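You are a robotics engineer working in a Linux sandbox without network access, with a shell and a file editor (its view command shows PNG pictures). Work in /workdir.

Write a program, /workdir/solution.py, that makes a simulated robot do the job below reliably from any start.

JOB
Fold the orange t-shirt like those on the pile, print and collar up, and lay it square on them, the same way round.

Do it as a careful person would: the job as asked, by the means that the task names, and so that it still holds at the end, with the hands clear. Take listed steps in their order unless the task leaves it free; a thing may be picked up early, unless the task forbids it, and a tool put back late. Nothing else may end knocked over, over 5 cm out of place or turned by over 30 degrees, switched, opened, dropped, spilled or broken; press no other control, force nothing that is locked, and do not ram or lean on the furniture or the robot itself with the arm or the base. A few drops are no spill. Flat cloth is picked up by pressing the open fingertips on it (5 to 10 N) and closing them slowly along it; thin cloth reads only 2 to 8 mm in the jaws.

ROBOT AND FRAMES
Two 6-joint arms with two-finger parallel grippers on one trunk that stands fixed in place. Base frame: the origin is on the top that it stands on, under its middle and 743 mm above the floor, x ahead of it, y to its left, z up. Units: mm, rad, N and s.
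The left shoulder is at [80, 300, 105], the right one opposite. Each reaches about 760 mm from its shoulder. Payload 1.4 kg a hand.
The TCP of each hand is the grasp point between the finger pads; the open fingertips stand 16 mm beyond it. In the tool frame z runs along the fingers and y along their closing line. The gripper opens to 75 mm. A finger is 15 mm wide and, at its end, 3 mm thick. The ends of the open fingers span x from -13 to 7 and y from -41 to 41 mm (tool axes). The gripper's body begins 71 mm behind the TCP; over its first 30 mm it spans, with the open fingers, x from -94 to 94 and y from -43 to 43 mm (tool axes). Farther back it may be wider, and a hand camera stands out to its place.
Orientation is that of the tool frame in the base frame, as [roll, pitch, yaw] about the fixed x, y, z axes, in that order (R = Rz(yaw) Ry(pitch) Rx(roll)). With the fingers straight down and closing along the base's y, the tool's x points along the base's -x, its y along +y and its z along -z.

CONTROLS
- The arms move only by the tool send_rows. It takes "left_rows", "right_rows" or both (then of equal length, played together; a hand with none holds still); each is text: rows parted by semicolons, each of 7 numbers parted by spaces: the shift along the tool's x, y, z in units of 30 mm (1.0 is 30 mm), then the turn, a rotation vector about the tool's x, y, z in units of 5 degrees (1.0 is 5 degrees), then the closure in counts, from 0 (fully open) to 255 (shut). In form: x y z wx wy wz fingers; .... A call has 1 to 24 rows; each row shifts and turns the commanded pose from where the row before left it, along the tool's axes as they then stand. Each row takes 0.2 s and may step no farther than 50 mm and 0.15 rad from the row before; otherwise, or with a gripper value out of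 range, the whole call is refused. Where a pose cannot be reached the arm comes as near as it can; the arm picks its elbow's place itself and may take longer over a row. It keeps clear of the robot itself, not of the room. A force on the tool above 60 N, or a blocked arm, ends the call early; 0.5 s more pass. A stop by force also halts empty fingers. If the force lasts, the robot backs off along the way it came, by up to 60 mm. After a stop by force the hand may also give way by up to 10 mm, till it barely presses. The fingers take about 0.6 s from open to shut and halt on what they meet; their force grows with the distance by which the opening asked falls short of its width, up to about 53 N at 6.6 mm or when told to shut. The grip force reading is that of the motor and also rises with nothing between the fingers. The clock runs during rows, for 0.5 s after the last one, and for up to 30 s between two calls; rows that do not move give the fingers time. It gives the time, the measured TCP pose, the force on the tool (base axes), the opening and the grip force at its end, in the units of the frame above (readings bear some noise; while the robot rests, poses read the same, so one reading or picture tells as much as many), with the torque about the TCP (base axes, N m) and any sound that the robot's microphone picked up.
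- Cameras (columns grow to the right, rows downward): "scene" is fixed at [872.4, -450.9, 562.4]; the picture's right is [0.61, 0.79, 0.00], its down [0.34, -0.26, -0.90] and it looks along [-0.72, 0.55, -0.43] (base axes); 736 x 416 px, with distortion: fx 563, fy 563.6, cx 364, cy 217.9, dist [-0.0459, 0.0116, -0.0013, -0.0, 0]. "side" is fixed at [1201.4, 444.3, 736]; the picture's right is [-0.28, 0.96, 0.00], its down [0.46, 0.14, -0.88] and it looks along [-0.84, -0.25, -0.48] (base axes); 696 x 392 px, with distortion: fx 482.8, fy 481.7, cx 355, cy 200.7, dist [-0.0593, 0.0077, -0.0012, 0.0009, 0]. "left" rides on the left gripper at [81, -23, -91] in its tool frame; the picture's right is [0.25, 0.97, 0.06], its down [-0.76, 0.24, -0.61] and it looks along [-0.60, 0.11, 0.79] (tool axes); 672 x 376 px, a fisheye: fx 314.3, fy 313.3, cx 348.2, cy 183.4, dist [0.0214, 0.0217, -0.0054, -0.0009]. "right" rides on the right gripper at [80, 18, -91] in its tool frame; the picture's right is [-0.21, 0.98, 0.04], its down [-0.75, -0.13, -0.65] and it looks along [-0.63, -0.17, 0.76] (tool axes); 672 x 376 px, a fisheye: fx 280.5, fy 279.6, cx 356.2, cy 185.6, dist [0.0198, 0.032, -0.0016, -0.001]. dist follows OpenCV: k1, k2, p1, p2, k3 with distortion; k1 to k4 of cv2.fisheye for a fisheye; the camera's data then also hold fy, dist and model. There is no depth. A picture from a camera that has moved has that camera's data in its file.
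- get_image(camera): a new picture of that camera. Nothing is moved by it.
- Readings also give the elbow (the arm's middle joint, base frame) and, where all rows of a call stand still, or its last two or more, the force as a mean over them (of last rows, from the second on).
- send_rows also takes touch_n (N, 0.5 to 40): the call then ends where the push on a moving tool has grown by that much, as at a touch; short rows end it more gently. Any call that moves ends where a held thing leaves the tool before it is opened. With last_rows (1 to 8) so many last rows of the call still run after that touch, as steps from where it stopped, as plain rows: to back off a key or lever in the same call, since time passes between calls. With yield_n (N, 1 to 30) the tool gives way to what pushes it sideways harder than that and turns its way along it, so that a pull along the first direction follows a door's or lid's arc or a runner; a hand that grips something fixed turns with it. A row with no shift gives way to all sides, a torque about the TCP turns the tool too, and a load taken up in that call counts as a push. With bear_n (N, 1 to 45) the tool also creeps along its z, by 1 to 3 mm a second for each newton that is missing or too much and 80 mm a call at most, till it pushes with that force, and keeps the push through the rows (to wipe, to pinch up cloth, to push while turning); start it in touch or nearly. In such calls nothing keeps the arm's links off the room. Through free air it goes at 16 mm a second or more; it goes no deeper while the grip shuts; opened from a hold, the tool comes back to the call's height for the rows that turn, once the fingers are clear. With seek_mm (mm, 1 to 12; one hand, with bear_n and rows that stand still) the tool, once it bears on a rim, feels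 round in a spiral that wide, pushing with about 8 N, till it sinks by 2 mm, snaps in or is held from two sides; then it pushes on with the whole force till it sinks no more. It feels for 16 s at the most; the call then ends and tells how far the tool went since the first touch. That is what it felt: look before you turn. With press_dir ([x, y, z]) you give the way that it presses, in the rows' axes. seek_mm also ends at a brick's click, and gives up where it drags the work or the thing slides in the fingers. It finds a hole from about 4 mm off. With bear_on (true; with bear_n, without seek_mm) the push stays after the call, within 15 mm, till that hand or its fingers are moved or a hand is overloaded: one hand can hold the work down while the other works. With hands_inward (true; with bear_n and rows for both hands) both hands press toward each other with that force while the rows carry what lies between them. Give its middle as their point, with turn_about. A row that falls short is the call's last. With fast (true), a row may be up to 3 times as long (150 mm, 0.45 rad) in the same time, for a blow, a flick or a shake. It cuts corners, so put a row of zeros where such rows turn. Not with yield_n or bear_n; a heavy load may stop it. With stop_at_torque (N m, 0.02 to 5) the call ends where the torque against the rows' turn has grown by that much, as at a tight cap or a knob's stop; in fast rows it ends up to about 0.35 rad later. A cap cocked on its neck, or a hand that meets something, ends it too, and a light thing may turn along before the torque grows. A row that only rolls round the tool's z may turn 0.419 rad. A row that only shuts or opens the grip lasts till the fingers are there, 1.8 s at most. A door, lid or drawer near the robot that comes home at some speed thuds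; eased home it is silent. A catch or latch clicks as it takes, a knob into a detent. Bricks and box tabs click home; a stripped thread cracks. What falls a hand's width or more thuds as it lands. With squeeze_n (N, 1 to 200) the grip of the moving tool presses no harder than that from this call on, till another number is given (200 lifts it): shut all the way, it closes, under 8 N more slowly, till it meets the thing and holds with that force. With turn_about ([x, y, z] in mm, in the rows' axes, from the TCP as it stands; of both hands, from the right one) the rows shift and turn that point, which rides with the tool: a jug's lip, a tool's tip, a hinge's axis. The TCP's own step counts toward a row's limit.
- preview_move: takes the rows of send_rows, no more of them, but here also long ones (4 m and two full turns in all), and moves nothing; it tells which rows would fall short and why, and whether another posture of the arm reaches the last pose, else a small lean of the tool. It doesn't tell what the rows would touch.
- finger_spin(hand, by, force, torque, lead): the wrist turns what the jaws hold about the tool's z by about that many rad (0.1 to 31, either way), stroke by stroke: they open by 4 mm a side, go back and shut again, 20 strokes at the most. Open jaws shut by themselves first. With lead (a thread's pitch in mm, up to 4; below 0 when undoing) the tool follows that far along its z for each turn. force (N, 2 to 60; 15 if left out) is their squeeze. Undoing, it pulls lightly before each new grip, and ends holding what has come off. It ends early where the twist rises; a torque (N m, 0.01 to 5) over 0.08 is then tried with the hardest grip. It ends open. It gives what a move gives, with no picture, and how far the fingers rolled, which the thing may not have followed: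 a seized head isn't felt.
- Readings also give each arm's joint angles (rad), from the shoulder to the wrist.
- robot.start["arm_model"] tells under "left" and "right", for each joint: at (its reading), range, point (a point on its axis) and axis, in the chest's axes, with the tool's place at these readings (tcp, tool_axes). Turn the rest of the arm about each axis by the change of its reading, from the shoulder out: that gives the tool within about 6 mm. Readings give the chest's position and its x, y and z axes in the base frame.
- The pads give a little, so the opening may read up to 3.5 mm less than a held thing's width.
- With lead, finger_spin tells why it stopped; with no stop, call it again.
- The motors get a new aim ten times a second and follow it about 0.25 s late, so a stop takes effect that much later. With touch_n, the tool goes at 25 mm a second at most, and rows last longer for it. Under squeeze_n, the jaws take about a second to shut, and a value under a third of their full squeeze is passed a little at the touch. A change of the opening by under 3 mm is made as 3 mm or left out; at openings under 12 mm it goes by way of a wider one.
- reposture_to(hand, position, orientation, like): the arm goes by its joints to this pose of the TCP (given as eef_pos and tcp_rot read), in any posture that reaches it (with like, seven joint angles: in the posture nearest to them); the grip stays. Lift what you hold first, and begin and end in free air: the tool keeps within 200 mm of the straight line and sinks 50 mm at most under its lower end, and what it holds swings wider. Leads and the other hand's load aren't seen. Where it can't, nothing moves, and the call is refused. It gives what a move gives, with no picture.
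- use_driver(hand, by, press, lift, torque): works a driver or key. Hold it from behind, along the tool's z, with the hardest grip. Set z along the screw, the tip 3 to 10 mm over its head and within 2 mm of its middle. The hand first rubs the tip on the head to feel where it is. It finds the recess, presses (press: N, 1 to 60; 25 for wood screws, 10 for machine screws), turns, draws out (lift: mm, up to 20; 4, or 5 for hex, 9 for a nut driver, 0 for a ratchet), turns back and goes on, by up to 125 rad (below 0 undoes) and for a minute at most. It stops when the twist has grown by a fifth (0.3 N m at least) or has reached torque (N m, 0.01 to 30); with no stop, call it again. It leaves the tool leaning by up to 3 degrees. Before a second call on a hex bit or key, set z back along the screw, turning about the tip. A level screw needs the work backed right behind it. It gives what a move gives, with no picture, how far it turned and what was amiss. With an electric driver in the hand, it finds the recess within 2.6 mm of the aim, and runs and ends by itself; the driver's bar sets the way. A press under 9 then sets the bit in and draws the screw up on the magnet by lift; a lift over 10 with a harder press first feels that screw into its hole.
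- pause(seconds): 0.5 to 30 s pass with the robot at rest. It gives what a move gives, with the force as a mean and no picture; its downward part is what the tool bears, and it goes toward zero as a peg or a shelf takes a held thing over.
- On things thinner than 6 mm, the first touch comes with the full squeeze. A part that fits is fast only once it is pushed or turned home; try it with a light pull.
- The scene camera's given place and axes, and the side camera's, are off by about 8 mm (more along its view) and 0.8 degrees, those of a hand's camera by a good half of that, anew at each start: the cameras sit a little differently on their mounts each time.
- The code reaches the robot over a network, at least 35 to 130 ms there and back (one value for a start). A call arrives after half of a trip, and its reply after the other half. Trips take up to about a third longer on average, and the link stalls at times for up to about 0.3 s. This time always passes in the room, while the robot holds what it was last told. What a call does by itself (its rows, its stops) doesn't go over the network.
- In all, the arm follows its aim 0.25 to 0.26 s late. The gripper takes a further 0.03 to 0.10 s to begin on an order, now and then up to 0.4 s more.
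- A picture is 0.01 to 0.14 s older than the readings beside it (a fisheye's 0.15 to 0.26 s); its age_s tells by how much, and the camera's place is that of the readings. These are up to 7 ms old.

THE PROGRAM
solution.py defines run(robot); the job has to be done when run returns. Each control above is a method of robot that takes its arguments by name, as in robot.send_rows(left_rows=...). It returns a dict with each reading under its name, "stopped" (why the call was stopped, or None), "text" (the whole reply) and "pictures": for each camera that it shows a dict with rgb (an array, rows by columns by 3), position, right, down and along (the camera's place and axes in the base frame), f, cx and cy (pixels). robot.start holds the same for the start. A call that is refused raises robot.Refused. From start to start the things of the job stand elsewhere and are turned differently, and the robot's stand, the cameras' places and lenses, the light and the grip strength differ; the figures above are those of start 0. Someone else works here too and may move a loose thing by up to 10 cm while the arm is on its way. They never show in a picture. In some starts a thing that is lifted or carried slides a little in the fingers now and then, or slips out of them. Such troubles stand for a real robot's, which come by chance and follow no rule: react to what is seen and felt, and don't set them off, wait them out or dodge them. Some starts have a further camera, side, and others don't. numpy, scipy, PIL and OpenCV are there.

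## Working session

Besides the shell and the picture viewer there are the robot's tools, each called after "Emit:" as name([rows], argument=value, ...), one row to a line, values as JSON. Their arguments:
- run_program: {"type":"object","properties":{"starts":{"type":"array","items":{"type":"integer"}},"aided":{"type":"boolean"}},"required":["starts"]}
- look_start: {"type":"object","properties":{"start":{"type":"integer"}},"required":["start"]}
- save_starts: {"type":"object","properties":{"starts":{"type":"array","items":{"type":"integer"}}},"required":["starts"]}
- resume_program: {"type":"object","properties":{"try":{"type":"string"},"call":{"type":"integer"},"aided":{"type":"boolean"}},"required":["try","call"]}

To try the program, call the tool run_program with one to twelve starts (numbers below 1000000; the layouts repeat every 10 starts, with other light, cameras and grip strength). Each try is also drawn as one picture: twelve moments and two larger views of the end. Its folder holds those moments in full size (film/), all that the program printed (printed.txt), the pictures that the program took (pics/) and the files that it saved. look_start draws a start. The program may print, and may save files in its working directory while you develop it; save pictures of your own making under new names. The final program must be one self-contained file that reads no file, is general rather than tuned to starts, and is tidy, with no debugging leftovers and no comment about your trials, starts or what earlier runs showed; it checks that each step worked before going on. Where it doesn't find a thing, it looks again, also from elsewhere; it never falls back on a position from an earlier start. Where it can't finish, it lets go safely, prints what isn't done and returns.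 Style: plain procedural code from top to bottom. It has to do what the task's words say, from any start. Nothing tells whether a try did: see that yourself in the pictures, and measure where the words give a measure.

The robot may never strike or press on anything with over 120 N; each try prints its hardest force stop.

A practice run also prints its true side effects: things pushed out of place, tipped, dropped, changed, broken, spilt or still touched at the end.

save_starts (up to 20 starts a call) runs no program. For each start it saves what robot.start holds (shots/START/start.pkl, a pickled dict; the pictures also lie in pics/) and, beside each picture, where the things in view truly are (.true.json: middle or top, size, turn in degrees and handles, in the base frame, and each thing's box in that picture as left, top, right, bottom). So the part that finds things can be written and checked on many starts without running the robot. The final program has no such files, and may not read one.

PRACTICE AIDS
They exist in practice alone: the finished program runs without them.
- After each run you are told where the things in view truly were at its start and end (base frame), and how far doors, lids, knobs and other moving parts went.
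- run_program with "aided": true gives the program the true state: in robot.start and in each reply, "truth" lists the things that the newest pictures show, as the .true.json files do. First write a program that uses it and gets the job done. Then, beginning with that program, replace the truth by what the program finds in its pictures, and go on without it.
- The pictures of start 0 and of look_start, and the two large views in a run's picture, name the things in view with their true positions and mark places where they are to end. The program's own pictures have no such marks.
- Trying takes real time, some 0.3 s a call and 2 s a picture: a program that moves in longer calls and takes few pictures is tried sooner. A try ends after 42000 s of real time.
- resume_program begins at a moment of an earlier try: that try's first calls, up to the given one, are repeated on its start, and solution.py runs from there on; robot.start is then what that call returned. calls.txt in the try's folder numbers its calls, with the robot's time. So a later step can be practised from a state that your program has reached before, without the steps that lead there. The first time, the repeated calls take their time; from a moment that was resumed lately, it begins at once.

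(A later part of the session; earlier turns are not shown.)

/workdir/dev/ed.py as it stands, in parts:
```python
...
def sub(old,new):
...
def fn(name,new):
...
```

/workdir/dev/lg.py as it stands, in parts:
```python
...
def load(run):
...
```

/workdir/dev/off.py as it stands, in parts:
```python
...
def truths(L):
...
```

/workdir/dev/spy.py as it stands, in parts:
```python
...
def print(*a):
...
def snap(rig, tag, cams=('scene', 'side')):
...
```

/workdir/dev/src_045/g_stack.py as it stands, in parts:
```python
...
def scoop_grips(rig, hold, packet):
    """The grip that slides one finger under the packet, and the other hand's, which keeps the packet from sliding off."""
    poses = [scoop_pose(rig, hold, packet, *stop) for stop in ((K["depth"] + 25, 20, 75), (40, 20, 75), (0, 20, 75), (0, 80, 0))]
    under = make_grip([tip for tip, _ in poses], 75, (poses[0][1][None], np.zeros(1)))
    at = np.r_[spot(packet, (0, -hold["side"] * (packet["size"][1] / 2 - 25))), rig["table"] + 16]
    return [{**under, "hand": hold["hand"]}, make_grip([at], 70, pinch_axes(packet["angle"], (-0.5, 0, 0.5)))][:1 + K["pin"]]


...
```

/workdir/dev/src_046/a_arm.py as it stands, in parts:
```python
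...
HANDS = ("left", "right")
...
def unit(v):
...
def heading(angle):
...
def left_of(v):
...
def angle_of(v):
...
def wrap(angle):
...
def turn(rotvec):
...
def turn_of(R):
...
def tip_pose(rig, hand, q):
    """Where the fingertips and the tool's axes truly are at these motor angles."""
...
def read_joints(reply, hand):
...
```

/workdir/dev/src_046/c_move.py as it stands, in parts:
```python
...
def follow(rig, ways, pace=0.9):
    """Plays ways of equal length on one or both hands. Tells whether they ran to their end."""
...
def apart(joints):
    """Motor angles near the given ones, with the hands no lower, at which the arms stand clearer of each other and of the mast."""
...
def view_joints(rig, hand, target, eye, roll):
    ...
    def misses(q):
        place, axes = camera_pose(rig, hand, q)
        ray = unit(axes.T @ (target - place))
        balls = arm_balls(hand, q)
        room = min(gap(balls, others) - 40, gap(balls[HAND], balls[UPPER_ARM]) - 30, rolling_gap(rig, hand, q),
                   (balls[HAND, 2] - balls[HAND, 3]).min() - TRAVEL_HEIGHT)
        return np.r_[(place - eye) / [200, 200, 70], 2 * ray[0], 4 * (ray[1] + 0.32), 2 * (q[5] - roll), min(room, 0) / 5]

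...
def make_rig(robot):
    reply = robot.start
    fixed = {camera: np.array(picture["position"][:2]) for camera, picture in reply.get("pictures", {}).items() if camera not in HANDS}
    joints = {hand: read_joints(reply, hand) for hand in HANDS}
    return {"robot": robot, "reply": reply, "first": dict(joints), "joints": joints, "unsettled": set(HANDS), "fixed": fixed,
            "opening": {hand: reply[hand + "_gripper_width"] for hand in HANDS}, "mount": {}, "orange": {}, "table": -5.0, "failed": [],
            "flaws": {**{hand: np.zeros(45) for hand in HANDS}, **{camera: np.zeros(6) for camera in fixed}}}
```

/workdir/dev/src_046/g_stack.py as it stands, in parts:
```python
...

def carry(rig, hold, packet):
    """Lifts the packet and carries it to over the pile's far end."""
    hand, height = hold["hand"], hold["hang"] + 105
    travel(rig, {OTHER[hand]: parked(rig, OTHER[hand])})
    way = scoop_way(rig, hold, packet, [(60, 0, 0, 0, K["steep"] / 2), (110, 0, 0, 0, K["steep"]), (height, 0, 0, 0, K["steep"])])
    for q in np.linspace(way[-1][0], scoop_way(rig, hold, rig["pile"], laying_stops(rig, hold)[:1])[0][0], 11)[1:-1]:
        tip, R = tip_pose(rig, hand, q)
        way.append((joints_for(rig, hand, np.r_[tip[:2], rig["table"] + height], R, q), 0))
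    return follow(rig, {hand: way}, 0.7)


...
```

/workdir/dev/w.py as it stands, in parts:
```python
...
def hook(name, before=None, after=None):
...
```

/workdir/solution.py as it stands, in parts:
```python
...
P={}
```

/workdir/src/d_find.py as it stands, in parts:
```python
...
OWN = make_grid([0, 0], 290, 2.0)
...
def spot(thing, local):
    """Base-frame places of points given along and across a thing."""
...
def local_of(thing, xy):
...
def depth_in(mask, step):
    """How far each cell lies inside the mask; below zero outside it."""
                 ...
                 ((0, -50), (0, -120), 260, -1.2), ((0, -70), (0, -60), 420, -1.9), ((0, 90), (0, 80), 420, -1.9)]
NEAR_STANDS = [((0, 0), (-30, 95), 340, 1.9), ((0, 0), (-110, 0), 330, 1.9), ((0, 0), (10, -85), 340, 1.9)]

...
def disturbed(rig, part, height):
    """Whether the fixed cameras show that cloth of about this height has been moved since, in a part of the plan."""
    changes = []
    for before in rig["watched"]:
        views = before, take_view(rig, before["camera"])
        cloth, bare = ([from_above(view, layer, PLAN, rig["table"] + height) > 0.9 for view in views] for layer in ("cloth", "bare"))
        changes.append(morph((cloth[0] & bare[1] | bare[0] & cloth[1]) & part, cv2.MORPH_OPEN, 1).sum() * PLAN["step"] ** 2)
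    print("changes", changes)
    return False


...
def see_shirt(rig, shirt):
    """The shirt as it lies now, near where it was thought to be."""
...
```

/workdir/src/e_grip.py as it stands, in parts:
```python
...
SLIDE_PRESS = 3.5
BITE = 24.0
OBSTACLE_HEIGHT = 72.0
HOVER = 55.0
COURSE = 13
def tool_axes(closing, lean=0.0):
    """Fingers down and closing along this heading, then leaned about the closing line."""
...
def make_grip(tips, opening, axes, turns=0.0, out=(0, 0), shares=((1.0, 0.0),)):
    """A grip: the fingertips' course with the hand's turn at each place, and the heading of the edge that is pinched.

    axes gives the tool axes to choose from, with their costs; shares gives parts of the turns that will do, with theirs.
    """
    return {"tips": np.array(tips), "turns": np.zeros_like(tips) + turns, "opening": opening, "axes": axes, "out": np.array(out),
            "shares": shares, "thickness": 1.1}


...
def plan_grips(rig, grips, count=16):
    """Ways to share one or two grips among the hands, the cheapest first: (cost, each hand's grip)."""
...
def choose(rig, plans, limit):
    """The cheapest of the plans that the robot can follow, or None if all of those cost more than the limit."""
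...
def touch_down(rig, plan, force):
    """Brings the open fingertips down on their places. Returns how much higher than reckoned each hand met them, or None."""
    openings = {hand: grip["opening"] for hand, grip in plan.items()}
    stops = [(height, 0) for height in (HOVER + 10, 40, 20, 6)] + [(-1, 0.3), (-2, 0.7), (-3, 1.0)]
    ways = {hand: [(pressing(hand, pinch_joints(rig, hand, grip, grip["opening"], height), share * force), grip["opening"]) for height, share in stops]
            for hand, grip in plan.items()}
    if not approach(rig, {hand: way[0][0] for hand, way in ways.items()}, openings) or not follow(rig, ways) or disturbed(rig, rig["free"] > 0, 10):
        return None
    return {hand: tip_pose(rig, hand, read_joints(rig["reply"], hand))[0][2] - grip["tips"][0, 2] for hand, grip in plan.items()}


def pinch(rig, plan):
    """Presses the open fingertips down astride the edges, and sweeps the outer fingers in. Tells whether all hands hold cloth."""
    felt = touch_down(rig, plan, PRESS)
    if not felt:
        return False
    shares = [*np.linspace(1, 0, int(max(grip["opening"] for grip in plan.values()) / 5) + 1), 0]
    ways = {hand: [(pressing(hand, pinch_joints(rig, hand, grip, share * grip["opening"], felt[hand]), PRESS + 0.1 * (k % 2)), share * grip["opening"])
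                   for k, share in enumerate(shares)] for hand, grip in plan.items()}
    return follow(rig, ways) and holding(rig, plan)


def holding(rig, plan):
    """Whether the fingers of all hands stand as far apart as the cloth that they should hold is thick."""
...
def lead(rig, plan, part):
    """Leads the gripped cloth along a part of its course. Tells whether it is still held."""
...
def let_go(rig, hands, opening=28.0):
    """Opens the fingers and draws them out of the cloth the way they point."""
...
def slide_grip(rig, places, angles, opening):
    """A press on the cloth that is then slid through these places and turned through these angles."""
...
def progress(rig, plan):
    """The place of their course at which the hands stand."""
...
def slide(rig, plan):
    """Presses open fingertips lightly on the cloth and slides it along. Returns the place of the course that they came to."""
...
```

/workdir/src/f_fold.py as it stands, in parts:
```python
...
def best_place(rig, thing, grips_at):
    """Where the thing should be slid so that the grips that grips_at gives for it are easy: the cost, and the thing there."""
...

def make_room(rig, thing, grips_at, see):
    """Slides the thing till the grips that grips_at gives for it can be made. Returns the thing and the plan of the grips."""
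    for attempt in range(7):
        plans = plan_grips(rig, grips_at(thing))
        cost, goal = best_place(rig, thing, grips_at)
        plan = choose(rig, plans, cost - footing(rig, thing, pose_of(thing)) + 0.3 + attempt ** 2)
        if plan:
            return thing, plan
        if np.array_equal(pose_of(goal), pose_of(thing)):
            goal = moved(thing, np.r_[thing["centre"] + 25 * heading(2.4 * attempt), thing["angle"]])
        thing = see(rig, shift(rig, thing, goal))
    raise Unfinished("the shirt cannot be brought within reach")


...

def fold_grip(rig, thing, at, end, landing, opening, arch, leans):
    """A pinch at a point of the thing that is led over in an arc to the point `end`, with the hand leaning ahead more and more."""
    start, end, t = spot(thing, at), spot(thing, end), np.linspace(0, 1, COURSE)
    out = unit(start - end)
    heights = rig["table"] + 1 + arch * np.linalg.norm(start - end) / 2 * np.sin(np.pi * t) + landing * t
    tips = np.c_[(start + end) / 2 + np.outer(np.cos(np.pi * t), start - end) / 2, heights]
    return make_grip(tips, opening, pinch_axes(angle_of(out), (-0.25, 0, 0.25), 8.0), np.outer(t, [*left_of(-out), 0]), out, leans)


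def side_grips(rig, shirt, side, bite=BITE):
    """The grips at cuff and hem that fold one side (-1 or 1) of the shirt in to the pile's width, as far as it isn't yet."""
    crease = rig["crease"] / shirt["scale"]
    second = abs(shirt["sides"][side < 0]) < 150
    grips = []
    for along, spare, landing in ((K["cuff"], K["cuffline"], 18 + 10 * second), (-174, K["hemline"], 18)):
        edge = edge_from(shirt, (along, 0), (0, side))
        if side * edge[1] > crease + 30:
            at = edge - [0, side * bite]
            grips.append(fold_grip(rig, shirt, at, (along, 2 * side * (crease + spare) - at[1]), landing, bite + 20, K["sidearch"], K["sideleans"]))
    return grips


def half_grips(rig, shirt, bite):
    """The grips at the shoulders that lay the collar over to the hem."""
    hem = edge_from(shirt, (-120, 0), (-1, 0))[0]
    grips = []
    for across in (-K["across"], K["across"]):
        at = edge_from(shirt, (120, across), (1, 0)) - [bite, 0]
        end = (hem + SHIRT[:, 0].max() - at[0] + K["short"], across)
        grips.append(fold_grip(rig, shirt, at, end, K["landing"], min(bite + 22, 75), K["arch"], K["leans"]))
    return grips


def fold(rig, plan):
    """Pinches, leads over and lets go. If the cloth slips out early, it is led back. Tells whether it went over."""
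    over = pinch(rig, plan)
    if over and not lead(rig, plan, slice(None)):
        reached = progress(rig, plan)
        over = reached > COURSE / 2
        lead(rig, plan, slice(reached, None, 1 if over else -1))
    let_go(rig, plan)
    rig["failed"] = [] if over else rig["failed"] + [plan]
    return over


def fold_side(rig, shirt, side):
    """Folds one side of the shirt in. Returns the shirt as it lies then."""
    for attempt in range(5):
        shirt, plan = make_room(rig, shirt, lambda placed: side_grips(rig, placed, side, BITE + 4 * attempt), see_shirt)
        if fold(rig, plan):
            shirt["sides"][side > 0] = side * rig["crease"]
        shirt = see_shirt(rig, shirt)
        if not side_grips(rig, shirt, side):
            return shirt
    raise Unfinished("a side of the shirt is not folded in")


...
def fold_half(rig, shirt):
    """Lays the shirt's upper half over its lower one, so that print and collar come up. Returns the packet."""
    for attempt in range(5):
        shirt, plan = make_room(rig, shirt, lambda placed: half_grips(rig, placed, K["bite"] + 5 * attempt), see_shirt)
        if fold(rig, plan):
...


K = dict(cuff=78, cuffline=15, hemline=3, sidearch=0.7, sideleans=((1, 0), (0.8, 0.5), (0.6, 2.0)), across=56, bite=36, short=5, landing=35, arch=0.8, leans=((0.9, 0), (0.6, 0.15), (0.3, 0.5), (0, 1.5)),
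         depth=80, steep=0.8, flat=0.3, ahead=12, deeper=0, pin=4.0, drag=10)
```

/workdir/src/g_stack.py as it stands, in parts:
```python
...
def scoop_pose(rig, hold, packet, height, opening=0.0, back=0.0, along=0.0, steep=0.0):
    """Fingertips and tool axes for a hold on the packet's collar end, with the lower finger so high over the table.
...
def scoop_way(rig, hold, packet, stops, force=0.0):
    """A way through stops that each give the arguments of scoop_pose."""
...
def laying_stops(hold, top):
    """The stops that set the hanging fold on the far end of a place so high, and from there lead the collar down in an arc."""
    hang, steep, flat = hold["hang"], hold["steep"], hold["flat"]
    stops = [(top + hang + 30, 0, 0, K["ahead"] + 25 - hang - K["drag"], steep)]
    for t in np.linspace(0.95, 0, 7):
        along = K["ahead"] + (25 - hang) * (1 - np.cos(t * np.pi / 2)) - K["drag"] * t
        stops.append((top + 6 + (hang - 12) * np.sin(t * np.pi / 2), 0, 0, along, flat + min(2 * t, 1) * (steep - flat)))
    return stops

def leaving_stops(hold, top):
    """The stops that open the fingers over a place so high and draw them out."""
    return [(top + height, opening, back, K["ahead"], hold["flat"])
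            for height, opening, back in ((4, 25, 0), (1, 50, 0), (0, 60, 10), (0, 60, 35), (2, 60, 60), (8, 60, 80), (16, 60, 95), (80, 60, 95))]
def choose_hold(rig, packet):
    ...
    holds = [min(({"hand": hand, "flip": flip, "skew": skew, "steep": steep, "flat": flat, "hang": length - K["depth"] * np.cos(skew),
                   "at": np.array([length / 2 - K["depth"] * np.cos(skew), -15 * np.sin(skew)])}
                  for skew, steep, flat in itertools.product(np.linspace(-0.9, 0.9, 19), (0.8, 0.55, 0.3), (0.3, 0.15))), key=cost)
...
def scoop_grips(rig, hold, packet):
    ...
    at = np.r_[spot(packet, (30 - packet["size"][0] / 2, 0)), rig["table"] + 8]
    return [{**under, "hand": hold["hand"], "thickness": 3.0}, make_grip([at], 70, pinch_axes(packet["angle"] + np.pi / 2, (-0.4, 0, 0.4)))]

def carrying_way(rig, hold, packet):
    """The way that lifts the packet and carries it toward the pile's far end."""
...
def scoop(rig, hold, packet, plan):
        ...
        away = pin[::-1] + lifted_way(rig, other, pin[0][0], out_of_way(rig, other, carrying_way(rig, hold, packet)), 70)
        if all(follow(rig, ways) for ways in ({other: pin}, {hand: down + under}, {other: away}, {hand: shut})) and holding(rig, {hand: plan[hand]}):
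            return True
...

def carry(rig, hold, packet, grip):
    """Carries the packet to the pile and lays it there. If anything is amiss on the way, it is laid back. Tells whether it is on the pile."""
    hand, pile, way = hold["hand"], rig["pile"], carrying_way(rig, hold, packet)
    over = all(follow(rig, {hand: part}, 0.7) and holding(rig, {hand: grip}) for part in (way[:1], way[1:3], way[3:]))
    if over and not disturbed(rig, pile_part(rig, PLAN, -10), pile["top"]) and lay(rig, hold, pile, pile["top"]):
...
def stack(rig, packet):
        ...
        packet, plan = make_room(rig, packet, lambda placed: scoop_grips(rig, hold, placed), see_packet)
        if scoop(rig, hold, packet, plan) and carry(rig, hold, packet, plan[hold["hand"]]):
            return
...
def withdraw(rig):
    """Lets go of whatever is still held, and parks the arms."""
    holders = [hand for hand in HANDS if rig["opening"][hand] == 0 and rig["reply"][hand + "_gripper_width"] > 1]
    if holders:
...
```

View /workdir/v/a.jpg

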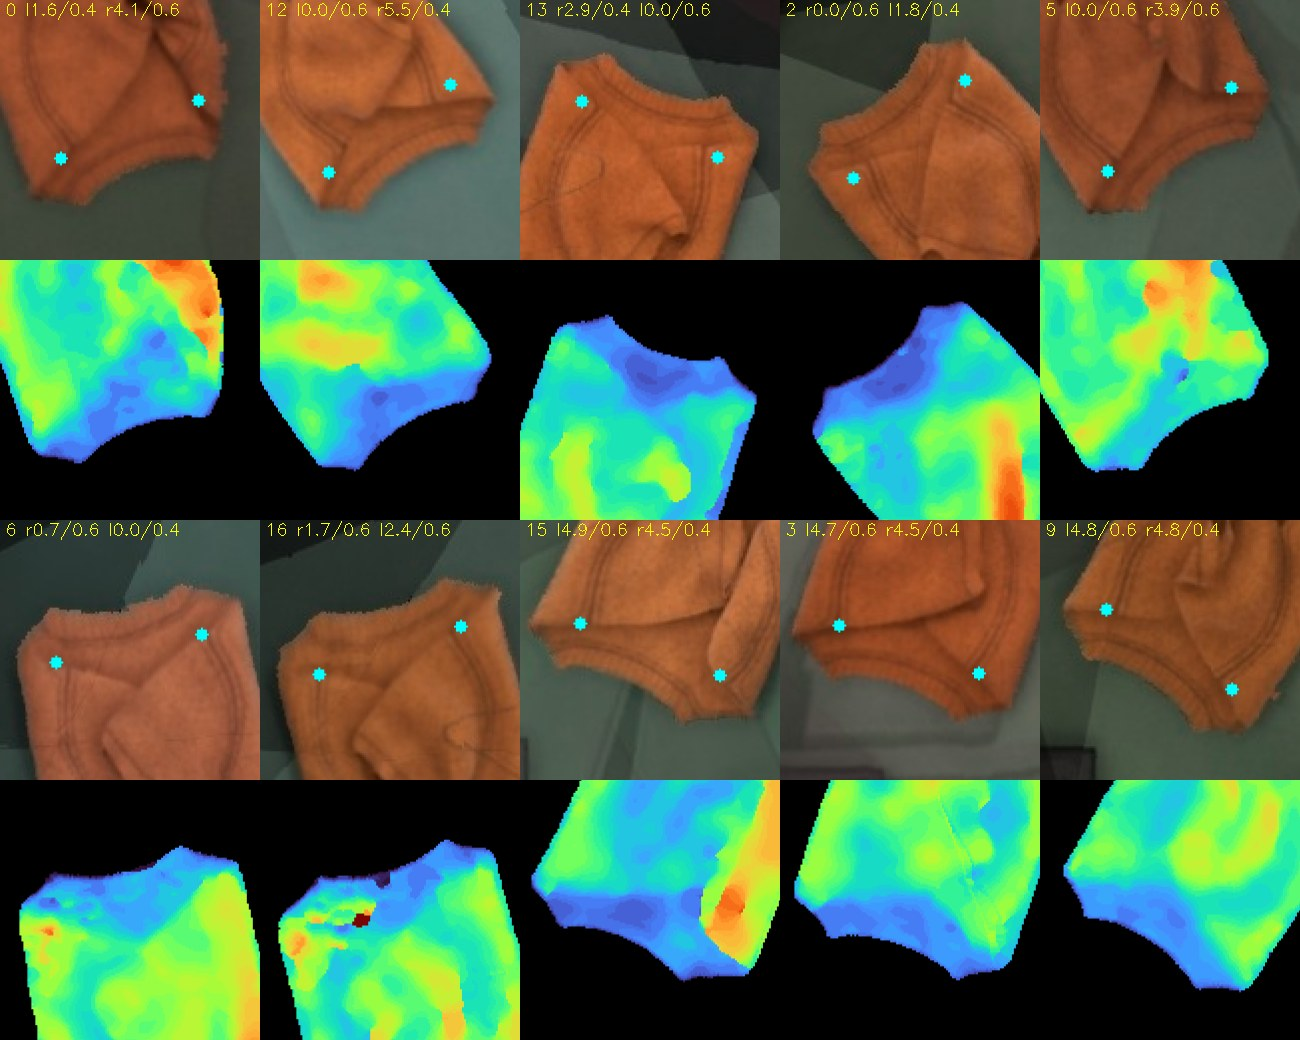

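```bash
cd /workdir/dev && cat > t33.py <<'E'
import re
from off import *
def quad(P,t):
    c=local_of(P,np.array(t['corners'])[:,:2]);m=c.mean(0);return c[np.argsort(np.arctan2(*(c-m).T[::-1]))]
ang=lambda q:round(np.degrees(angle_of(q[1]+q[2]-q[0]-q[3])))
f=lambda x:' '.join('%d'%round(v) for v in np.ravel(x))
for d in sorted(glob.glob(f'/workdir/runs/{sys.argv[1]}_*'),key=lambda s:s[-1]):
    L=pickle.load(open(d+'/log.pkl','rb'));txt=open(d+'/dbg.txt').read()
    h=eval('{%s}'%re.findall(r"hold \{(.*)\}",txt)[-1],{'np':np,'array':np.array})
    i=[k for k,e in enumerate(L) if e['tag']=='scoop' and 'state' in e][-1];ck=L[i];pk=ck['more']['packet'];rig=ck['state'];K.update(eval(re.findall(r'variant (.*)',txt)[0]))
    j=[k for k,e in enumerate(L) if e['tag']=='scooped' and e.get('cam') in HANDS][-1]
    o0=truths(L[:i])['orange club t-shirt'];o1=truths(L[:j+1])['orange club t-shirt'];o2=truths(L)['orange club t-shirt'];P=rig['pile']
    stops=laying_stops(h,P['top']);way=scoop_way(rig,h,P,stops)
    err=[np.degrees(np.linalg.norm(turn_of(tip_pose(rig,h['hand'],q)[1]@scoop_pose(rig,h,P,*s)[1].T))) for s,(q,_) in zip(stops,way)]
    w=carrying_way(rig,h,pk);roll=[]
    for q,_ in w[2:]:
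        G=tip_pose(rig,h['hand'],q)[1]@scoop_pose(rig,h,pk,0)[1].T;roll.append(np.degrees(np.arcsin((G@np.r_[left_of(heading(pk['angle'])),0])[2])))
    print(d.split('start')[1],'skew %.1f'%h['skew'],*['| %s n %s t %d'%(f(local_of(F,o['centre'][:2])),f(local_of(F,o['neck'][:2])),ang(quad(F,o))) for F,o in ((pk,o0),(pk,o1),(P,o2))],'| err',f(err[::2]),'| roll',f(roll[::2]),'| swing',f(np.degrees(wrap(P['angle']-pk['angle']))))
E
python t33.py 047; grep -h "edges" ../runs/047_start{6,3,9,5}/dbg.txt | awk 'NR<=40' | cut -c1-80 | head -12
```

```text
0 skew 0.6 | -15 -12 n 27 -39 t -3 | -20 -13 n 19 -42 t 2 | -65 37 n -166 138 t 64 | err 5 0 0 0 | roll 0 0 0 -1 -2 -5 | swing 43
10 skew 0.6 | -3 -5 n 91 6 t -1 | -8 -8 n 73 -1 t 2 | -17 -7 n 73 1 t -4 | err 4 0 0 0 | roll 0 2 2 1 -2 -4 | swing 69
12 skew 0.1 | -4 2 n 84 2 t 1 | -20 1 n 62 -5 t -6 | -15 2 n 76 -5 t -5 | err 0 0 0 0 | roll 0 0 0 0 0 0 | swing 53
2 skew 0.0 | -7 1 n 80 7 t 2 | -17 1 n 45 -1 t -1 | -6 1 n 70 -3 t -2 | err 0 0 0 0 | roll 0 0 0 0 0 0 | swing 44
3 skew 0.0 | -10 16 n 90 24 t 2 | -21 20 n 50 25 t 2 | 2 8 n 90 9 t -2 | err 0 0 0 0 | roll 0 0 0 -1 -1 0 | swing 87
13 skew 0.0 | -5 14 n 84 17 t -2 | -19 15 n 51 13 t -3 | -9 5 n 77 4 t -5 | err 0 0 0 0 | roll 0 0 0 -1 -1 0 | swing 65
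5 skew 0.1 | -5 -5 n 88 3 t 0 | -18 -6 n 31 1 t 1 | -14 7 n 68 14 t 3 | err 0 0 0 0 | roll 0 0 0 0 0 0 | swing 84
15 skew 0.2 | -9 -8 n 87 2 t 3 | -18 -7 n 74 8 t 5 | -17 6 n 78 18 t 1 | err 0 0 0 0 | roll 0 0 0 0 0 0 | swing 85
16 skew 0.8 | -14 11 n 86 14 t 4 | -13 9 n 90 9 t -4 | 3 12 n 102 23 t -3 | err 1 0 0 0 | roll 0 6 9 8 4 -4 | swing 180
6 skew 0.7 | -10 1 n 79 -6 t 0 | -13 -3 n 76 -13 t -2 | -3 -3 n 89 -6 t 5 | err 0 0 0 0 | roll 0 3 6 7 5 -1 | swing -173
9 skew 0.1 | -10 0 n 80 11 t 3 | -24 3 n 51 12 t 2 | -26 7 n 59 16 t 1 | err 0 0 0 0 | roll 0 0 0 0 0 0 | swing 87
19 skew 0.1 | -9 -2 n 87 -2 t -2 | -18 0 n 68 -8 t -4 | -17 1 n 74 -18 t -16 | err 0 0 0 0 | roll 0 0 0 0 0 0 | swing 101
    edges [[-149, -151, -151, -231, -153], [53, 125, 151, 229, 155]]
    edges [[-149, -149, -151, -229, -155], [51, 123, 151, 227, 155]]
    edges [[-151, -149, -147, -221, -151], [55, 121, 147, 221, 153]]
    edges [[-147, -147, -151, -229, -153], [51, 117, 149, 229, 155]]
    edges [[-149, -149, -149, -229, -153], [53, 117, 147, 229, 151]]
    edges [[-147, -149, -151, -227, -157], [53, 119, 149, 227, 153]]
    edges [[-153, -151, -151, -227, -151], [51, 87, 87, 85, 81]]
    edges [[-153, -151, -151, -229, -155], [49, 87, 89, 85, 83]]
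    edges [[-85, -89, -89, -89, -89], [51, 89, 91, 89, 85]]
    edges [[-81, -89, -89, -89, -89], [49, 87, 91, 89, 83]]
    edges [[-85, -89, -89, -89, -87], [41, 89, 91, 89, 85]]
    edges [[-83, -91, -91, -89, -89], [47, 91, 91, 89, 85]]
```

```bash
cd /workdir/dev && rm -rf src_047 && cp -r ../src src_047 && cat > p5.py <<'E'
from ed import *
fn('pinch_axes','''
def pinch_axes(out, twists, twist_cost=1.0, dip=0.0):
    """The tool axes that can pinch an edge which faces the heading `out`, and their costs. The closing line dips outward by an angle."""
    flip, twist, lean = np.array(list(itertools.product((0, np.pi), twists, np.linspace(-0.8, 0.8, 9)))).T
    axes = turn(np.r_[left_of(heading(out)), 0] * dip) @ tool_axes(out + flip + twist, lean)
    return axes, twist_cost * twist ** 2 + 0.7 * lean ** 2 + 12 * np.maximum(np.abs(lean) - 0.45, 0) ** 2
''')
sub('''    return {hand: tip_pose(rig, hand, read_joints(rig["reply"], hand))[0][2] - grip["tips"][0, 2] for hand, grip in plan.items()}''',
'''    return {hand: tip_pose(rig, hand, read_joints(rig["reply"], hand))[0][2] - abs(grip["R"][2, 1]) * grip["opening"] / 2 - grip["tips"][0, 2]
            for hand, grip in plan.items()}''')
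sub('''landing, opening, arch, leans):''','''landing, opening, dip, arch, leans):''')
sub('''(-0.25, 0, 0.25), 8.0)''','''(-0.25, 0, 0.25), 8.0, dip)''')
fn('side_grips','''
def side_grips(rig, shirt, side, bite=BITE):
    """The grips at cuff and hem that fold one side (-1 or 1) of the shirt in to the pile's width, as far as it isn't yet."""
    crease = rig["crease"] / shirt["scale"]
    second = abs(shirt["sides"][side < 0]) < 150
    alongs, edges = OWN["xy"][:, 0, 0], (side * OWN["xy"][..., 1] * shirt["cloth"]).max(1)
    out = np.flatnonzero(ndimage.minimum_filter1d(edges, 21) > crease + 28)
    if not len(out):
        return []
    cuff, hem = (out[np.abs(alongs[out] - along).argmin()] for along in (K["cuff"], -174))
    places = [(cuff, K["cuffline"], 18 + 10 * second), (hem, K["hemline"], 18)]
    if alongs[cuff] - alongs[hem] < 120:
        places = [(out[edges[out].argmax()], K["cuffline"], 25)]
    return [fold_grip(rig, shirt, (alongs[k], side * (edges[k] - bite)), (alongs[k], side * (2 * (crease + spare) - edges[k] + bite)),
                      landing, bite + 20, K["sidedip"], K["sidearch"], K["sideleans"]) for k, spare, landing in places]
''')
sub('''        grips.append(fold_grip(rig, shirt, at, end, K["landing"], min(bite + 22, 75), K["arch"], K["leans"]))''',
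'''        grips.append({**fold_grip(rig, shirt, at, end, K["landing"], min(bite + 22, 75), K["dip"], K["arch"], K["leans"]), "thickness": thickness})''')
sub('def half_grips(rig, shirt, bite):','def half_grips(rig, shirt, bite, thickness):')
sub('''K["bite"] + 5 * attempt)''','''K["bite"] + 5 * attempt, 2.3 - 0.3 * attempt)''')
fn('holding','''
def holding(rig, hand, thickness=THINNEST):
    """Whether the hand's fingers stand as far apart as the cloth that they should hold is thick."""
    return rig["reply"][hand + "_gripper_width"] > thickness
''')
sub('''"thickness": 1.1}''','''"thickness": THINNEST}''')
sub('''BITE = 24.0
''','''BITE = 24.0
THINNEST = 1.1
''')
sub('''    return follow(rig, ways) and holding(rig, plan)


def holding''','''    return follow(rig, ways) and all(holding(rig, hand, grip["thickness"]) for hand, grip in plan.items())


def holding''')
sub('''    return follow(rig, ways) and holding(rig, plan)''','''    return follow(rig, ways) and all(holding(rig, hand) for hand in plan)''')
sub('''holding(rig, {hand: plan[hand]})''','''holding(rig, hand, 4.5)''')
sub('''holding(rig, {hand: grip})''','''holding(rig, hand, 3.0)''')
sub('def carry(rig, hold, packet, grip):','def carry(rig, hold, packet):');sub('carry(rig, hold, packet, plan[hold["hand"]])','carry(rig, hold, packet)')
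sub('''"hand": hold["hand"], "thickness": 3.0}''','''"hand": hold["hand"]}''')
sub('''rig["opening"][hand] == 0 and rig["reply"][hand + "_gripper_width"] > 1]''','''rig["opening"][hand] == 0 and holding(rig, hand)]''')
fn('fold','''
def fold(rig, plan):
    """Pinches, leads over and lets go. If the cloth slips out before it is well over, it is led back. Tells whether it went over."""
    over = pinch(rig, plan)
    if over and not all(lead(rig, plan, slice(first, first + 3)) for first in (0, 3, 6)):
        over = False
        lead(rig, plan, slice(progress(rig, plan), None, -1))
    if over and not lead(rig, plan, slice(9, None)):
        lead(rig, plan, slice(progress(rig, plan), None))
    let_go(rig, plan)
    rig["failed"] = [] if over else rig["failed"] + [plan]
    return over
''')
sub('''def make_room(''','''def stretch_grips(rig, shirt):
    """By how much the cloth falls short between the two corners where it does so most, and the presses that draw these apart."""
    right, left = np.array(shirt["sides"]) + [35, -35]
    corners = np.array([[along, np.clip(side * across, right, left)] for along, across in ((-165, 116), (-20, 116), (82, 182), (145, 70)) for side in (-1, 1)])
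    inner = OWN["xy"][depth_in(shirt["cloth"], OWN["step"]) > 30]
    found = inner[np.linalg.norm(inner - corners[:, None], axis=2).argmin(1)]
    short = np.linalg.norm(corners - corners[:, None], axis=2) - np.linalg.norm(found - found[:, None], axis=2)
    short[np.linalg.norm(found - found[:, None], axis=2) < 170] = 0
    a, b = np.unravel_index(short.argmax(), short.shape)
    strokes = [np.linspace(found[k], corners[k] + 12 * unit(found[k] - found[other]), COURSE) for k, other in ((a, b), (b, a))]
    return short.max(), [slide_grip(rig, spot(shirt, stroke), np.zeros(COURSE), 30) for stroke in strokes]


def smooth(rig, shirt):
    """Draws rumples out of the shirt, for as long as that helps. Returns the shirt as it lies then."""
    for _ in range(5):
        short, grips = stretch_grips(rig, shirt)
        plan = choose(rig, plan_grips(rig, grips), 40) if short > rig["slack"] else None
        if not plan:
            break
        slide(rig, plan)
        area, shirt = shirt["cloth"].sum(), see_shirt(rig, shirt)
        if shirt["cloth"].sum() < 1.006 * area:
            rig["slack"] = stretch_grips(rig, shirt)[0] + 15
    return shirt


def make_room(''')
sub('''"failed": [],''','''"failed": [], "slack": 22.0,''')
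sub('''def fold_side(rig, shirt, side):
    """Folds one side of the shirt in. Returns the shirt as it lies then."""
    for attempt in range(5):
        shirt, plan = make_room(rig, shirt, lambda placed: side_grips(rig, placed, side, BITE + 4 * attempt), see_shirt)''',
'''def see_smooth(rig, shirt):
    return smooth(rig, see_shirt(rig, shirt))


def fold_side(rig, shirt, side):
    """Folds one side of the shirt in. Returns the shirt as it lies then."""
    for attempt in range(5):
        shirt, plan = make_room(rig, smooth(rig, shirt), lambda placed: side_grips(rig, placed, side, BITE + 4 * attempt), see_smooth)''')
sub('''make_room(rig, shirt, lambda placed: half_grips(''','''make_room(rig, smooth(rig, shirt), lambda placed: half_grips(''')
sub('''2.3 - 0.3 * attempt), see_shirt)''','''2.3 - 0.3 * attempt), see_smooth)''')
sub('''NEAR_STANDS = [((0, 0), (-30, 95), 340, 1.9), ((0, 0), (-110, 0), 330, 1.9), ((0, 0), (10, -85), 340, 1.9)]''',
'''NEAR_STANDS = [((0, 0), (-20, 110), 400, 1.9), ((0, 0), (-190, 0), 390, 1.9), ((0, 0), (-20, -110), 400, 1.9), ((0, 0), (40, 0), 350, 1.9)]''')
sub('ray[1] + 0.32','ray[1] + 0.28')
sub('''    print("changes", changes)
    return False''','''    if max(changes) > 500: print("changes", changes)
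    return max(changes, default=0) > 3000''')
sub('''    hang, steep, flat = hold["hang"], hold["steep"], hold["flat"]
    stops = [(top + hang + 30, 0, 0, K["ahead"] +''','''    hang, steep, flat = hold["hang"], hold["steep"], hold["flat"]
    stops = [(top + hang + 30, 0, 0, hold["ahead"] +''')
sub('along = K["ahead"] +','along = hold["ahead"] +');sub('back, K["ahead"], hold','back, hold["ahead"], hold')
sub('''-15 * np.sin(skew)])}''','''-15 * np.sin(skew)]), "ahead": K["ahead"] * (1 - 0.7 * abs(skew))}''')
sub('short=5','short=-10, dip=0.15, sidedip=0.05');sub('ahead=12','ahead=21')
E
python p5.py
cat >> w.py <<'E'
hook('stretch_grips', after=lambda r, rig, s: print('short %.0f slack %.0f area %d' % (r[0], rig['slack'], s['cloth'].sum())))
def lay_watch(rig, hold, place, top):
    if not P.get('steps'): return
    stops = laying_stops(hold, top)
    snap(rig, 'above', [hold['hand'], 'scene', 'side'])
hook('lay', lay_watch)
E
python - <<'E'
open('/workdir/dev/queue.txt','w').write('steps=1\nsteps=1,depth=68,ahead=15\n'*6+'\n'*10)
E
python mk.py w e9; cat > t34.py <<'E'
from off import *
for s in (0,6,3,5,9,2):
    L=load(f'047_start{s}')
    for e in L:
        if 'state' in e and e['tag'] in ('flat','strip'):
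            rig=e['state'];sh=e['more']['shirt'];rig['crease']=80
            sho,g=stretch_grips(rig,sh);print(s,e['tag'],round(sho),[local_of(sh,x['tips'][[0,-1],:2]).round().ravel() for x in g],[[local_of(sh,x['tips'][[0,-1],:2]).round().ravel() for x in side_grips(rig,sh,sd)] for sd in (-1,1)], best_place(rig,sh,lambda p:half_grips(rig,p,36,2))[0].round(1) if e['tag']=='strip' else '')
E
OMP_NUM_THREADS=1 python t34.py | sed 's/array//g;s/\.,/,/g;s/  */ /g'
```

```text
0 flat 65 [([-166, -116, -173, -125.]), ([ 44, 128, 90, 191.])] [[([ 78, -200, 78, 10.]), ([-174, -126, -174, -40.])], [([ 78, 118, 78, 72.]), ([-174, 126, -174, 40.])]] 
0 strip 2 [([-20, -44, -31, -50.]), ([144, 44, 156, 50.])] [[], []] 4.7
6 flat 64 [([-122, 68, -173, 125.]), ([ 82, -182, 90, -191.])] [[([ 78, -206, 78, 16.]), ([-174, -124, -174, -42.])], [([ 78, 202, 78, -12.]), ([-102, 100, -102, 66.])]] 
6 strip 16 [([-152, 34, -177, 49.]), ([144, -46, 157, -49.])] [[], []] 3.5
3 flat 22 [([-148, 104, -175, 122.]), ([144, -70, 155, -76.])] [[([ 78, -202, 78, 11.]), ([-174, -124, -174, -43.])], [([ 78, 202, 78, -11.]), ([-170, 104, -170, 63.])]] 
3 strip 14 [([-152, -54, -177, -42.]), ([144, -42, 157, -41.])] [[], []] 4.1
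5 flat 66 [([ 82, -182, 82, -194.]), ([ 82, 116, 82, 194.])] [[([ 78, -198, 78, 8.]), ([-174, -126, -174, -40.])], [([ 78, 122, 78, 68.]), ([-174, 126, -174, 40.])]] 
5 strip 6 [([-160, -44, -177, -48.]), ([144, 44, 157, 48.])] [[], []] 4.3
9 flat 11 [([ -20, -116, -24, -127.]), ([ 78, 172, 86, 193.])] [[([ 78, -202, 78, 10.]), ([-174, -126, -174, -42.])], [([ 78, 182, 78, 10.]), ([-174, 128, -174, 40.])]] 
9 strip 2 [([-164, -46, -176, -50.]), ([144, 46, 156, 50.])] [[], []] 3.9
2 flat 1 [([ -20, -116, -32, -119.]), ([144, -70, 157, -67.])] [[([ 78, -200, 78, 11.]), ([-174, -126, -174, -39.])], [([ 78, 198, 78, -9.]), ([-174, 124, -174, 41.])]] 
2 strip 14 [([-152, -40, -177, -41.]), ([144, -40, 157, -41.])] [[], []] 5.6
```

Emit:
run_program(starts=[20,31,22,23,34,25,35,26,36,37,38,29], aided=true)

```text
start 20: the program ran to its end; ended at 647 s after 494 calls; force stops 0; side effects: none; picture: runs/048_start20/film.png
truly, at the start (base frame, mm): orange club t-shirt middle [310.0, 100.0, 0.0], its own corners (two of the hem, then the upper outer ends) [[530.0, -12.0, -1.0], [263.0, -149.0, -1.0], [224.0, 72.0, 16.0], [459.0, 297.0, -1.0]], the middle of its top edge [219.0, 258.0, -1.0], 96% lying open; shirt basket middle [515.0, 448.0, 29.0], turned 28.0 degrees; folded club t-shirt middle [667.0, 202.0, 38.0]; folded club t-shirt middle [663.0, 204.0, 18.0]; shirt board middle [664.0, 204.0, 3.0], turned 13.0 degrees
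truly, at the end (base frame, mm): orange club t-shirt middle [678.0, 186.0, 67.0], its own corners (two of the hem, then the upper outer ends) [[622.0, 257.0, 49.0], [710.0, 258.0, 63.0], [662.0, 180.0, 74.0], [690.0, 220.0, 82.0]], the middle of its top edge [662.0, 267.0, 59.0], 22% lying open; shirt basket middle [515.0, 448.0, 29.0], turned 28.0 degrees; folded club t-shirt middle [667.0, 202.0, 37.0]; folded club t-shirt middle [663.0, 204.0, 18.0]; shirt board middle [664.0, 204.0, 3.0], turned 13.0 degrees

start 31: the program ran to its end; ended at 622 s after 408 calls; force stops 0; side effects: none; picture: runs/048_start31/film.png
truly, at the start (base frame, mm): orange club t-shirt middle [317.0, 246.0, -3.0], its own corners (two of the hem, then the upper outer ends) [[100.0, 114.0, -4.0], [126.0, 414.0, -3.0], [438.0, 466.0, -2.0], [398.0, 7.0, -2.0]], the middle of its top edge [497.0, 230.0, -4.0], 100% lying open; folded club t-shirt middle [428.0, 577.0, 35.0]; folded club t-shirt middle [425.0, 574.0, 16.0]; shirt board middle [425.0, 575.0, 0.0], turned 84.0 degrees; shirt basket middle [119.0, 616.0, 27.0], turned 87.0 degrees
truly, at the end (base frame, mm): orange club t-shirt middle [433.0, 575.0, 60.0], its own corners (two of the hem, then the upper outer ends) [[342.0, 556.0, 66.0], [358.0, 603.0, 66.0], [413.0, 511.0, 63.0], [405.0, 578.0, 50.0]], the middle of its top edge [337.0, 585.0, 65.0], 26% lying open; folded club t-shirt middle [428.0, 577.0, 35.0]; folded club t-shirt middle [425.0, 574.0, 16.0]; shirt board middle [425.0, 575.0, 0.0], turned 84.0 degrees

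start 22: the program ran to its end; ended at 712 s after 502 calls; force stops 0; side effects: none; picture: runs/048_start22/film.png
truly, at the start (base frame, mm): orange club t-shirt middle [296.0, 81.0, -7.0], its own corners (two of the hem, then the upper outer ends) [[44.0, 112.0, -8.0], [250.0, 331.0, -8.0], [525.0, 177.0, 5.0], [211.0, -155.0, -6.0]], the middle of its top edge [427.0, -42.0, -8.0], 100% lying open; shirt basket middle [399.0, 475.0, 23.0], turned 19.0 degrees; folded club t-shirt middle [609.0, 242.0, 32.0]; folded club t-shirt middle [605.0, 241.0, 12.0]; shirt board middle [605.0, 242.0, -3.0], turned 58.0 degrees
truly, at the end (base frame, mm): orange club t-shirt middle [611.0, 241.0, 56.0], its own corners (two of the hem, then the upper outer ends) [[532.0, 268.0, 61.0], [558.0, 307.0, 59.0], [557.0, 208.0, 60.0], [610.0, 305.0, 54.0]], the middle of its top edge [533.0, 295.0, 54.0], 26% lying open; folded club t-shirt middle [609.0, 242.0, 31.0]; shirt basket middle [399.0, 475.0, 23.0], turned 19.0 degrees; folded club t-shirt middle [605.0, 241.0, 12.0]; shirt board middle [605.0, 242.0, -3.0], turned 58.0 degrees

start 23: the program ran to its end; ended at 584 s after 428 calls; force stops 0; side effects: none; picture: runs/048_start23/film.png
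truly, at the start (base frame, mm): orange club t-shirt middle [316.0, 165.0, -7.0], its own corners (two of the hem, then the upper outer ends) [[563.0, 224.0, -8.0], [426.0, 4.0, -8.0], [135.0, -10.0, -8.0], [311.0, 415.0, -7.0]], the middle of its top edge [149.0, 233.0, -8.0], 100% lying open; folded club t-shirt middle [602.0, 398.0, 31.0]; folded club t-shirt middle [598.0, 396.0, 12.0]; shirt board middle [598.0, 397.0, -4.0], turned 75.0 degrees; shirt basket middle [360.0, 562.0, 23.0], turned 59.0 degrees
truly, at the end (base frame, mm): orange club t-shirt middle [594.0, 400.0, 58.0], its own corners (two of the hem, then the upper outer ends) [[509.0, 398.0, 74.0], [536.0, 436.0, 63.0], [559.0, 421.0, 52.0], [580.0, 446.0, 59.0]], the middle of its top edge [501.0, 421.0, 68.0], 26% lying open; folded club t-shirt middle [602.0, 398.0, 31.0]; folded club t-shirt middle [598.0, 396.0, 12.0]; shirt board middle [598.0, 397.0, -4.0], turned 75.0 degrees; shirt basket middle [360.0, 562.0, 23.0], turned 59.0 degrees

start 34: the program ran to its end; ended at 496 s after 350 calls; force stops 0; side effects: none; picture: runs/048_start34/film.png
truly, at the start (base frame, mm): orange club t-shirt middle [327.0, -59.0, -1.0], its own corners (two of the hem, then the upper outer ends) [[504.0, -242.0, -1.0], [205.0, -282.0, -1.0], [86.0, 11.0, 0.0], [542.0, 72.0, 0.0]], the middle of its top edge [304.0, 120.0, -1.0], 100% lying open; shirt basket middle [671.0, 164.0, 30.0], turned 9.0 degrees; folded club t-shirt middle [671.0, -139.0, 38.0]; folded club t-shirt middle [666.0, -138.0, 19.0]; shirt board middle [667.0, -137.0, 3.0], turned 31.0 degrees
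truly, at the end (base frame, mm): orange club t-shirt middle [343.0, -3.0, 4.0], its own corners (two of the hem, then the upper outer ends) [[506.0, 106.0, 11.0], [528.0, 59.0, 14.0], [237.0, -5.0, 17.0], [275.0, -79.0, 8.0]], the middle of its top edge [184.0, -80.0, -1.0], 55% lying open; folded club t-shirt middle [671.0, -139.0, 38.0]; folded club t-shirt middle [666.0, -138.0, 19.0]; shirt basket middle [671.0, 164.0, 30.0], turned 9.0 degrees; shirt board middle [667.0, -137.0, 3.0], turned 31.0 degrees

start 25: the program ran to its end; ended at 608 s after 431 calls; force stops 0; side effects: none; picture: runs/048_start25/film.png
truly, at the start (base frame, mm): orange club t-shirt middle [316.0, 153.0, -3.0], its own corners (two of the hem, then the upper outer ends) [[72.0, 101.0, -4.0], [193.0, 377.0, -4.0], [429.0, 189.0, 15.0], [323.0, -92.0, -4.0]], the middle of its top edge [484.0, 89.0, -4.0], 99% lying open; folded club t-shirt middle [502.0, 456.0, 35.0]; folded club t-shirt middle [499.0, 453.0, 15.0]; shirt board middle [499.0, 454.0, 0.0], turned 83.0 degrees; shirt basket middle [249.0, 554.0, 26.0], turned 78.0 degrees
truly, at the end (base frame, mm): orange club t-shirt middle [506.0, 447.0, 61.0], its own corners (two of the hem, then the upper outer ends) [[433.0, 438.0, 49.0], [441.0, 504.0, 62.0], [510.0, 515.0, 66.0], [470.0, 398.0, 72.0]], the middle of its top edge [420.0, 455.0, 50.0], 23% lying open; folded club t-shirt middle [502.0, 456.0, 34.0]; folded club t-shirt middle [499.0, 453.0, 15.0]; shirt board middle [499.0, 454.0, 0.0], turned 83.0 degrees; shirt basket middle [249.0, 554.0, 26.0], turned 78.0 degrees

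start 35: the program ran to its end; ended at 576 s after 410 calls; force stops 0; side effects: none; picture: runs/048_start35/film.png
truly, at the start (base frame, mm): orange club t-shirt middle [316.0, 153.0, -3.0], its own corners (two of the hem, then the upper outer ends) [[72.0, 101.0, -4.0], [193.0, 377.0, -4.0], [429.0, 189.0, 15.0], [323.0, -92.0, -4.0]], the middle of its top edge [484.0, 89.0, -4.0], 99% lying open; folded club t-shirt middle [502.0, 456.0, 35.0]; folded club t-shirt middle [499.0, 453.0, 15.0]; shirt board middle [499.0, 454.0, 0.0], turned 83.0 degrees; shirt basket middle [249.0, 554.0, 26.0], turned 78.0 degrees
truly, at the end (base frame, mm): orange club t-shirt middle [520.0, 462.0, 59.0], its own corners (two of the hem, then the upper outer ends) [[463.0, 464.0, 66.0], [451.0, 480.0, 69.0], [499.0, 444.0, 62.0], [545.0, 396.0, 58.0]], the middle of its top edge [439.0, 463.0, 48.0], 25% lying open; folded club t-shirt middle [502.0, 456.0, 34.0]; folded club t-shirt middle [499.0, 453.0, 15.0]; shirt board middle [499.0, 454.0, 0.0], turned 83.0 degrees; shirt basket middle [249.0, 554.0, 26.0], turned 78.0 degrees

start 26: the program ran to its end; ended at 766 s after 533 calls; force stops 0; side effects: none; picture: runs/048_start26/film.png
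truly, at the start (base frame, mm): orange club t-shirt middle [317.0, -236.0, -3.0], its own corners (two of the hem, then the upper outer ends) [[321.0, -490.0, -4.0], [207.0, -314.0, 22.0], [181.0, -23.0, -3.0], [561.0, -283.0, -3.0]], the middle of its top edge [416.0, -88.0, -4.0], 100% lying open; folded club t-shirt middle [565.0, -538.0, 35.0]; folded club t-shirt middle [564.0, -534.0, 16.0]; shirt board middle [565.0, -534.0, 0.0], turned -32.0 degrees; shirt basket middle [741.0, -307.0, 27.0], turned -36.0 degrees
truly, at the end (base frame, mm): orange club t-shirt middle [356.0, 76.0, 5.0], its own corners (two of the hem, then the upper outer ends) [[281.0, 24.0, 3.0], [307.0, 151.0, 2.0], [314.0, 88.0, -1.0], [330.0, 116.0, 4.0]], the middle of its top edge [261.0, 81.0, -4.0], 28% lying open; folded club t-shirt middle [565.0, -538.0, 35.0]; folded club t-shirt middle [564.0, -534.0, 16.0]; shirt board middle [565.0, -534.0, 0.0], turned -32.0 degrees; shirt basket middle [741.0, -307.0, 27.0], turned -36.0 degrees

start 36: the program ran to its end; ended at 980 s after 698 calls; force stops 0; side effects: none; picture: runs/048_start36/film.png
truly, at the start (base frame, mm): orange club t-shirt middle [317.0, -236.0, -3.0], its own corners (two of the hem, then the upper outer ends) [[321.0, -490.0, -4.0], [207.0, -314.0, 22.0], [181.0, -23.0, -3.0], [561.0, -283.0, -3.0]], the middle of its top edge [416.0, -88.0, -4.0], 100% lying open; folded club t-shirt middle [565.0, -538.0, 35.0]; folded club t-shirt middle [564.0, -534.0, 16.0]; shirt board middle [565.0, -534.0, 0.0], turned -32.0 degrees; shirt basket middle [741.0, -307.0, 27.0], turned -36.0 degrees
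truly, at the end (base frame, mm): orange club t-shirt middle [336.0, 39.0, 6.0], its own corners (two of the hem, then the upper outer ends) [[254.0, 15.0, 4.0], [247.0, 56.0, 7.0], [335.0, 67.0, 3.0], [320.0, 81.0, 14.0]], the middle of its top edge [237.0, 47.0, 6.0], 27% lying open; folded club t-shirt middle [565.0, -538.0, 35.0]; folded club t-shirt middle [564.0, -534.0, 16.0]; shirt board middle [565.0, -534.0, 0.0], turned -32.0 degrees; shirt basket middle [741.0, -307.0, 27.0], turned -36.0 degrees

start 37: the program ran to its end; ended at 663 s after 479 calls; force stops 0; side effects: none; picture: runs/048_start37/film.png
truly, at the start (base frame, mm): orange club t-shirt middle [320.0, -131.0, -6.0], its own corners (two of the hem, then the upper outer ends) [[463.0, -337.0, 1.0], [166.0, -333.0, -7.0], [92.0, -26.0, -6.0], [551.0, -35.0, -5.0]], the middle of its top edge [323.0, 49.0, -7.0], 100% lying open; folded club t-shirt middle [581.0, -291.0, 32.0]; folded club t-shirt middle [578.0, -287.0, 13.0]; shirt board middle [580.0, -287.0, -3.0], turned -14.0 degrees; shirt basket middle [711.0, -37.0, 24.0], turned -10.0 degrees
truly, at the end (base frame, mm): orange club t-shirt middle [586.0, -307.0, 60.0], its own corners (two of the hem, then the upper outer ends) [[544.0, -220.0, 50.0], [637.0, -237.0, 50.0], [587.0, -283.0, 53.0], [631.0, -291.0, 68.0]], the middle of its top edge [590.0, -214.0, 55.0], 24% lying open; folded club t-shirt middle [581.0, -290.0, 32.0]; folded club t-shirt middle [578.0, -287.0, 13.0]; shirt board middle [580.0, -287.0, -3.0], turned -14.0 degrees; shirt basket middle [711.0, -37.0, 24.0], turned -10.0 degrees

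start 38: the program ran to its end; ended at 525 s after 375 calls; force stops 0; side effects: none; picture: runs/048_start38/film.png
truly, at the start (base frame, mm): orange club t-shirt middle [321.0, 184.0, -6.0], its own corners (two of the hem, then the upper outer ends) [[575.0, 197.0, -6.0], [409.0, -55.0, -6.0], [109.0, 47.0, -5.0], [363.0, 432.0, -5.0]], the middle of its top edge [170.0, 283.0, -6.0], 100% lying open; folded club t-shirt middle [587.0, 413.0, 33.0]; folded club t-shirt middle [583.0, 410.0, 14.0]; shirt board middle [583.0, 411.0, -2.0], turned 81.0 degrees; shirt basket middle [332.0, 605.0, 25.0], turned 64.0 degrees
truly, at the end (base frame, mm): orange club t-shirt middle [347.0, 11.0, -1.0], its own corners (two of the hem, then the upper outer ends) [[495.0, 118.0, 1.0], [533.0, 77.0, 6.0], [251.0, 16.0, 16.0], [293.0, -54.0, 8.0]], the middle of its top edge [187.0, -71.0, -6.0], 54% lying open; folded club t-shirt middle [587.0, 413.0, 33.0]; folded club t-shirt middle [583.0, 410.0, 14.0]; shirt board middle [583.0, 411.0, -2.0], turned 81.0 degrees; shirt basket middle [332.0, 605.0, 25.0], turned 64.0 degrees

start 29: the program ran to its end; ended at 686 s after 433 calls; force stops 0; side effects: none; picture: runs/048_start29/film.png
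truly, at the start (base frame, mm): orange club t-shirt middle [322.0, 261.0, -6.0], its own corners (two of the hem, then the upper outer ends) [[565.0, 330.0, -7.0], [459.0, 48.0, -7.0], [166.0, 125.0, -8.0], [304.0, 510.0, -7.0]], the middle of its top edge [153.0, 321.0, -7.0], 100% lying open; folded club t-shirt middle [519.0, 613.0, 32.0]; folded club t-shirt middle [516.0, 610.0, 12.0]; shirt board middle [516.0, 611.0, -3.0], turned 85.0 degrees; shirt basket middle [219.0, 672.0, 23.0], turned 81.0 degrees
truly, at the end (base frame, mm): orange club t-shirt middle [338.0, 5.0, -3.0], its own corners (two of the hem, then the upper outer ends) [[493.0, 120.0, 5.0], [512.0, 85.0, 4.0], [252.0, -24.0, 14.0], [289.0, -73.0, 4.0]], the middle of its top edge [188.0, -87.0, -7.0], 52% lying open; folded club t-shirt middle [519.0, 613.0, 32.0]; folded club t-shirt middle [516.0, 610.0, 12.0]; shirt board middle [516.0, 611.0, -3.0], turned 85.0 degrees; shirt basket middle [219.0, 672.0, 23.0], turned 81.0 degrees
```

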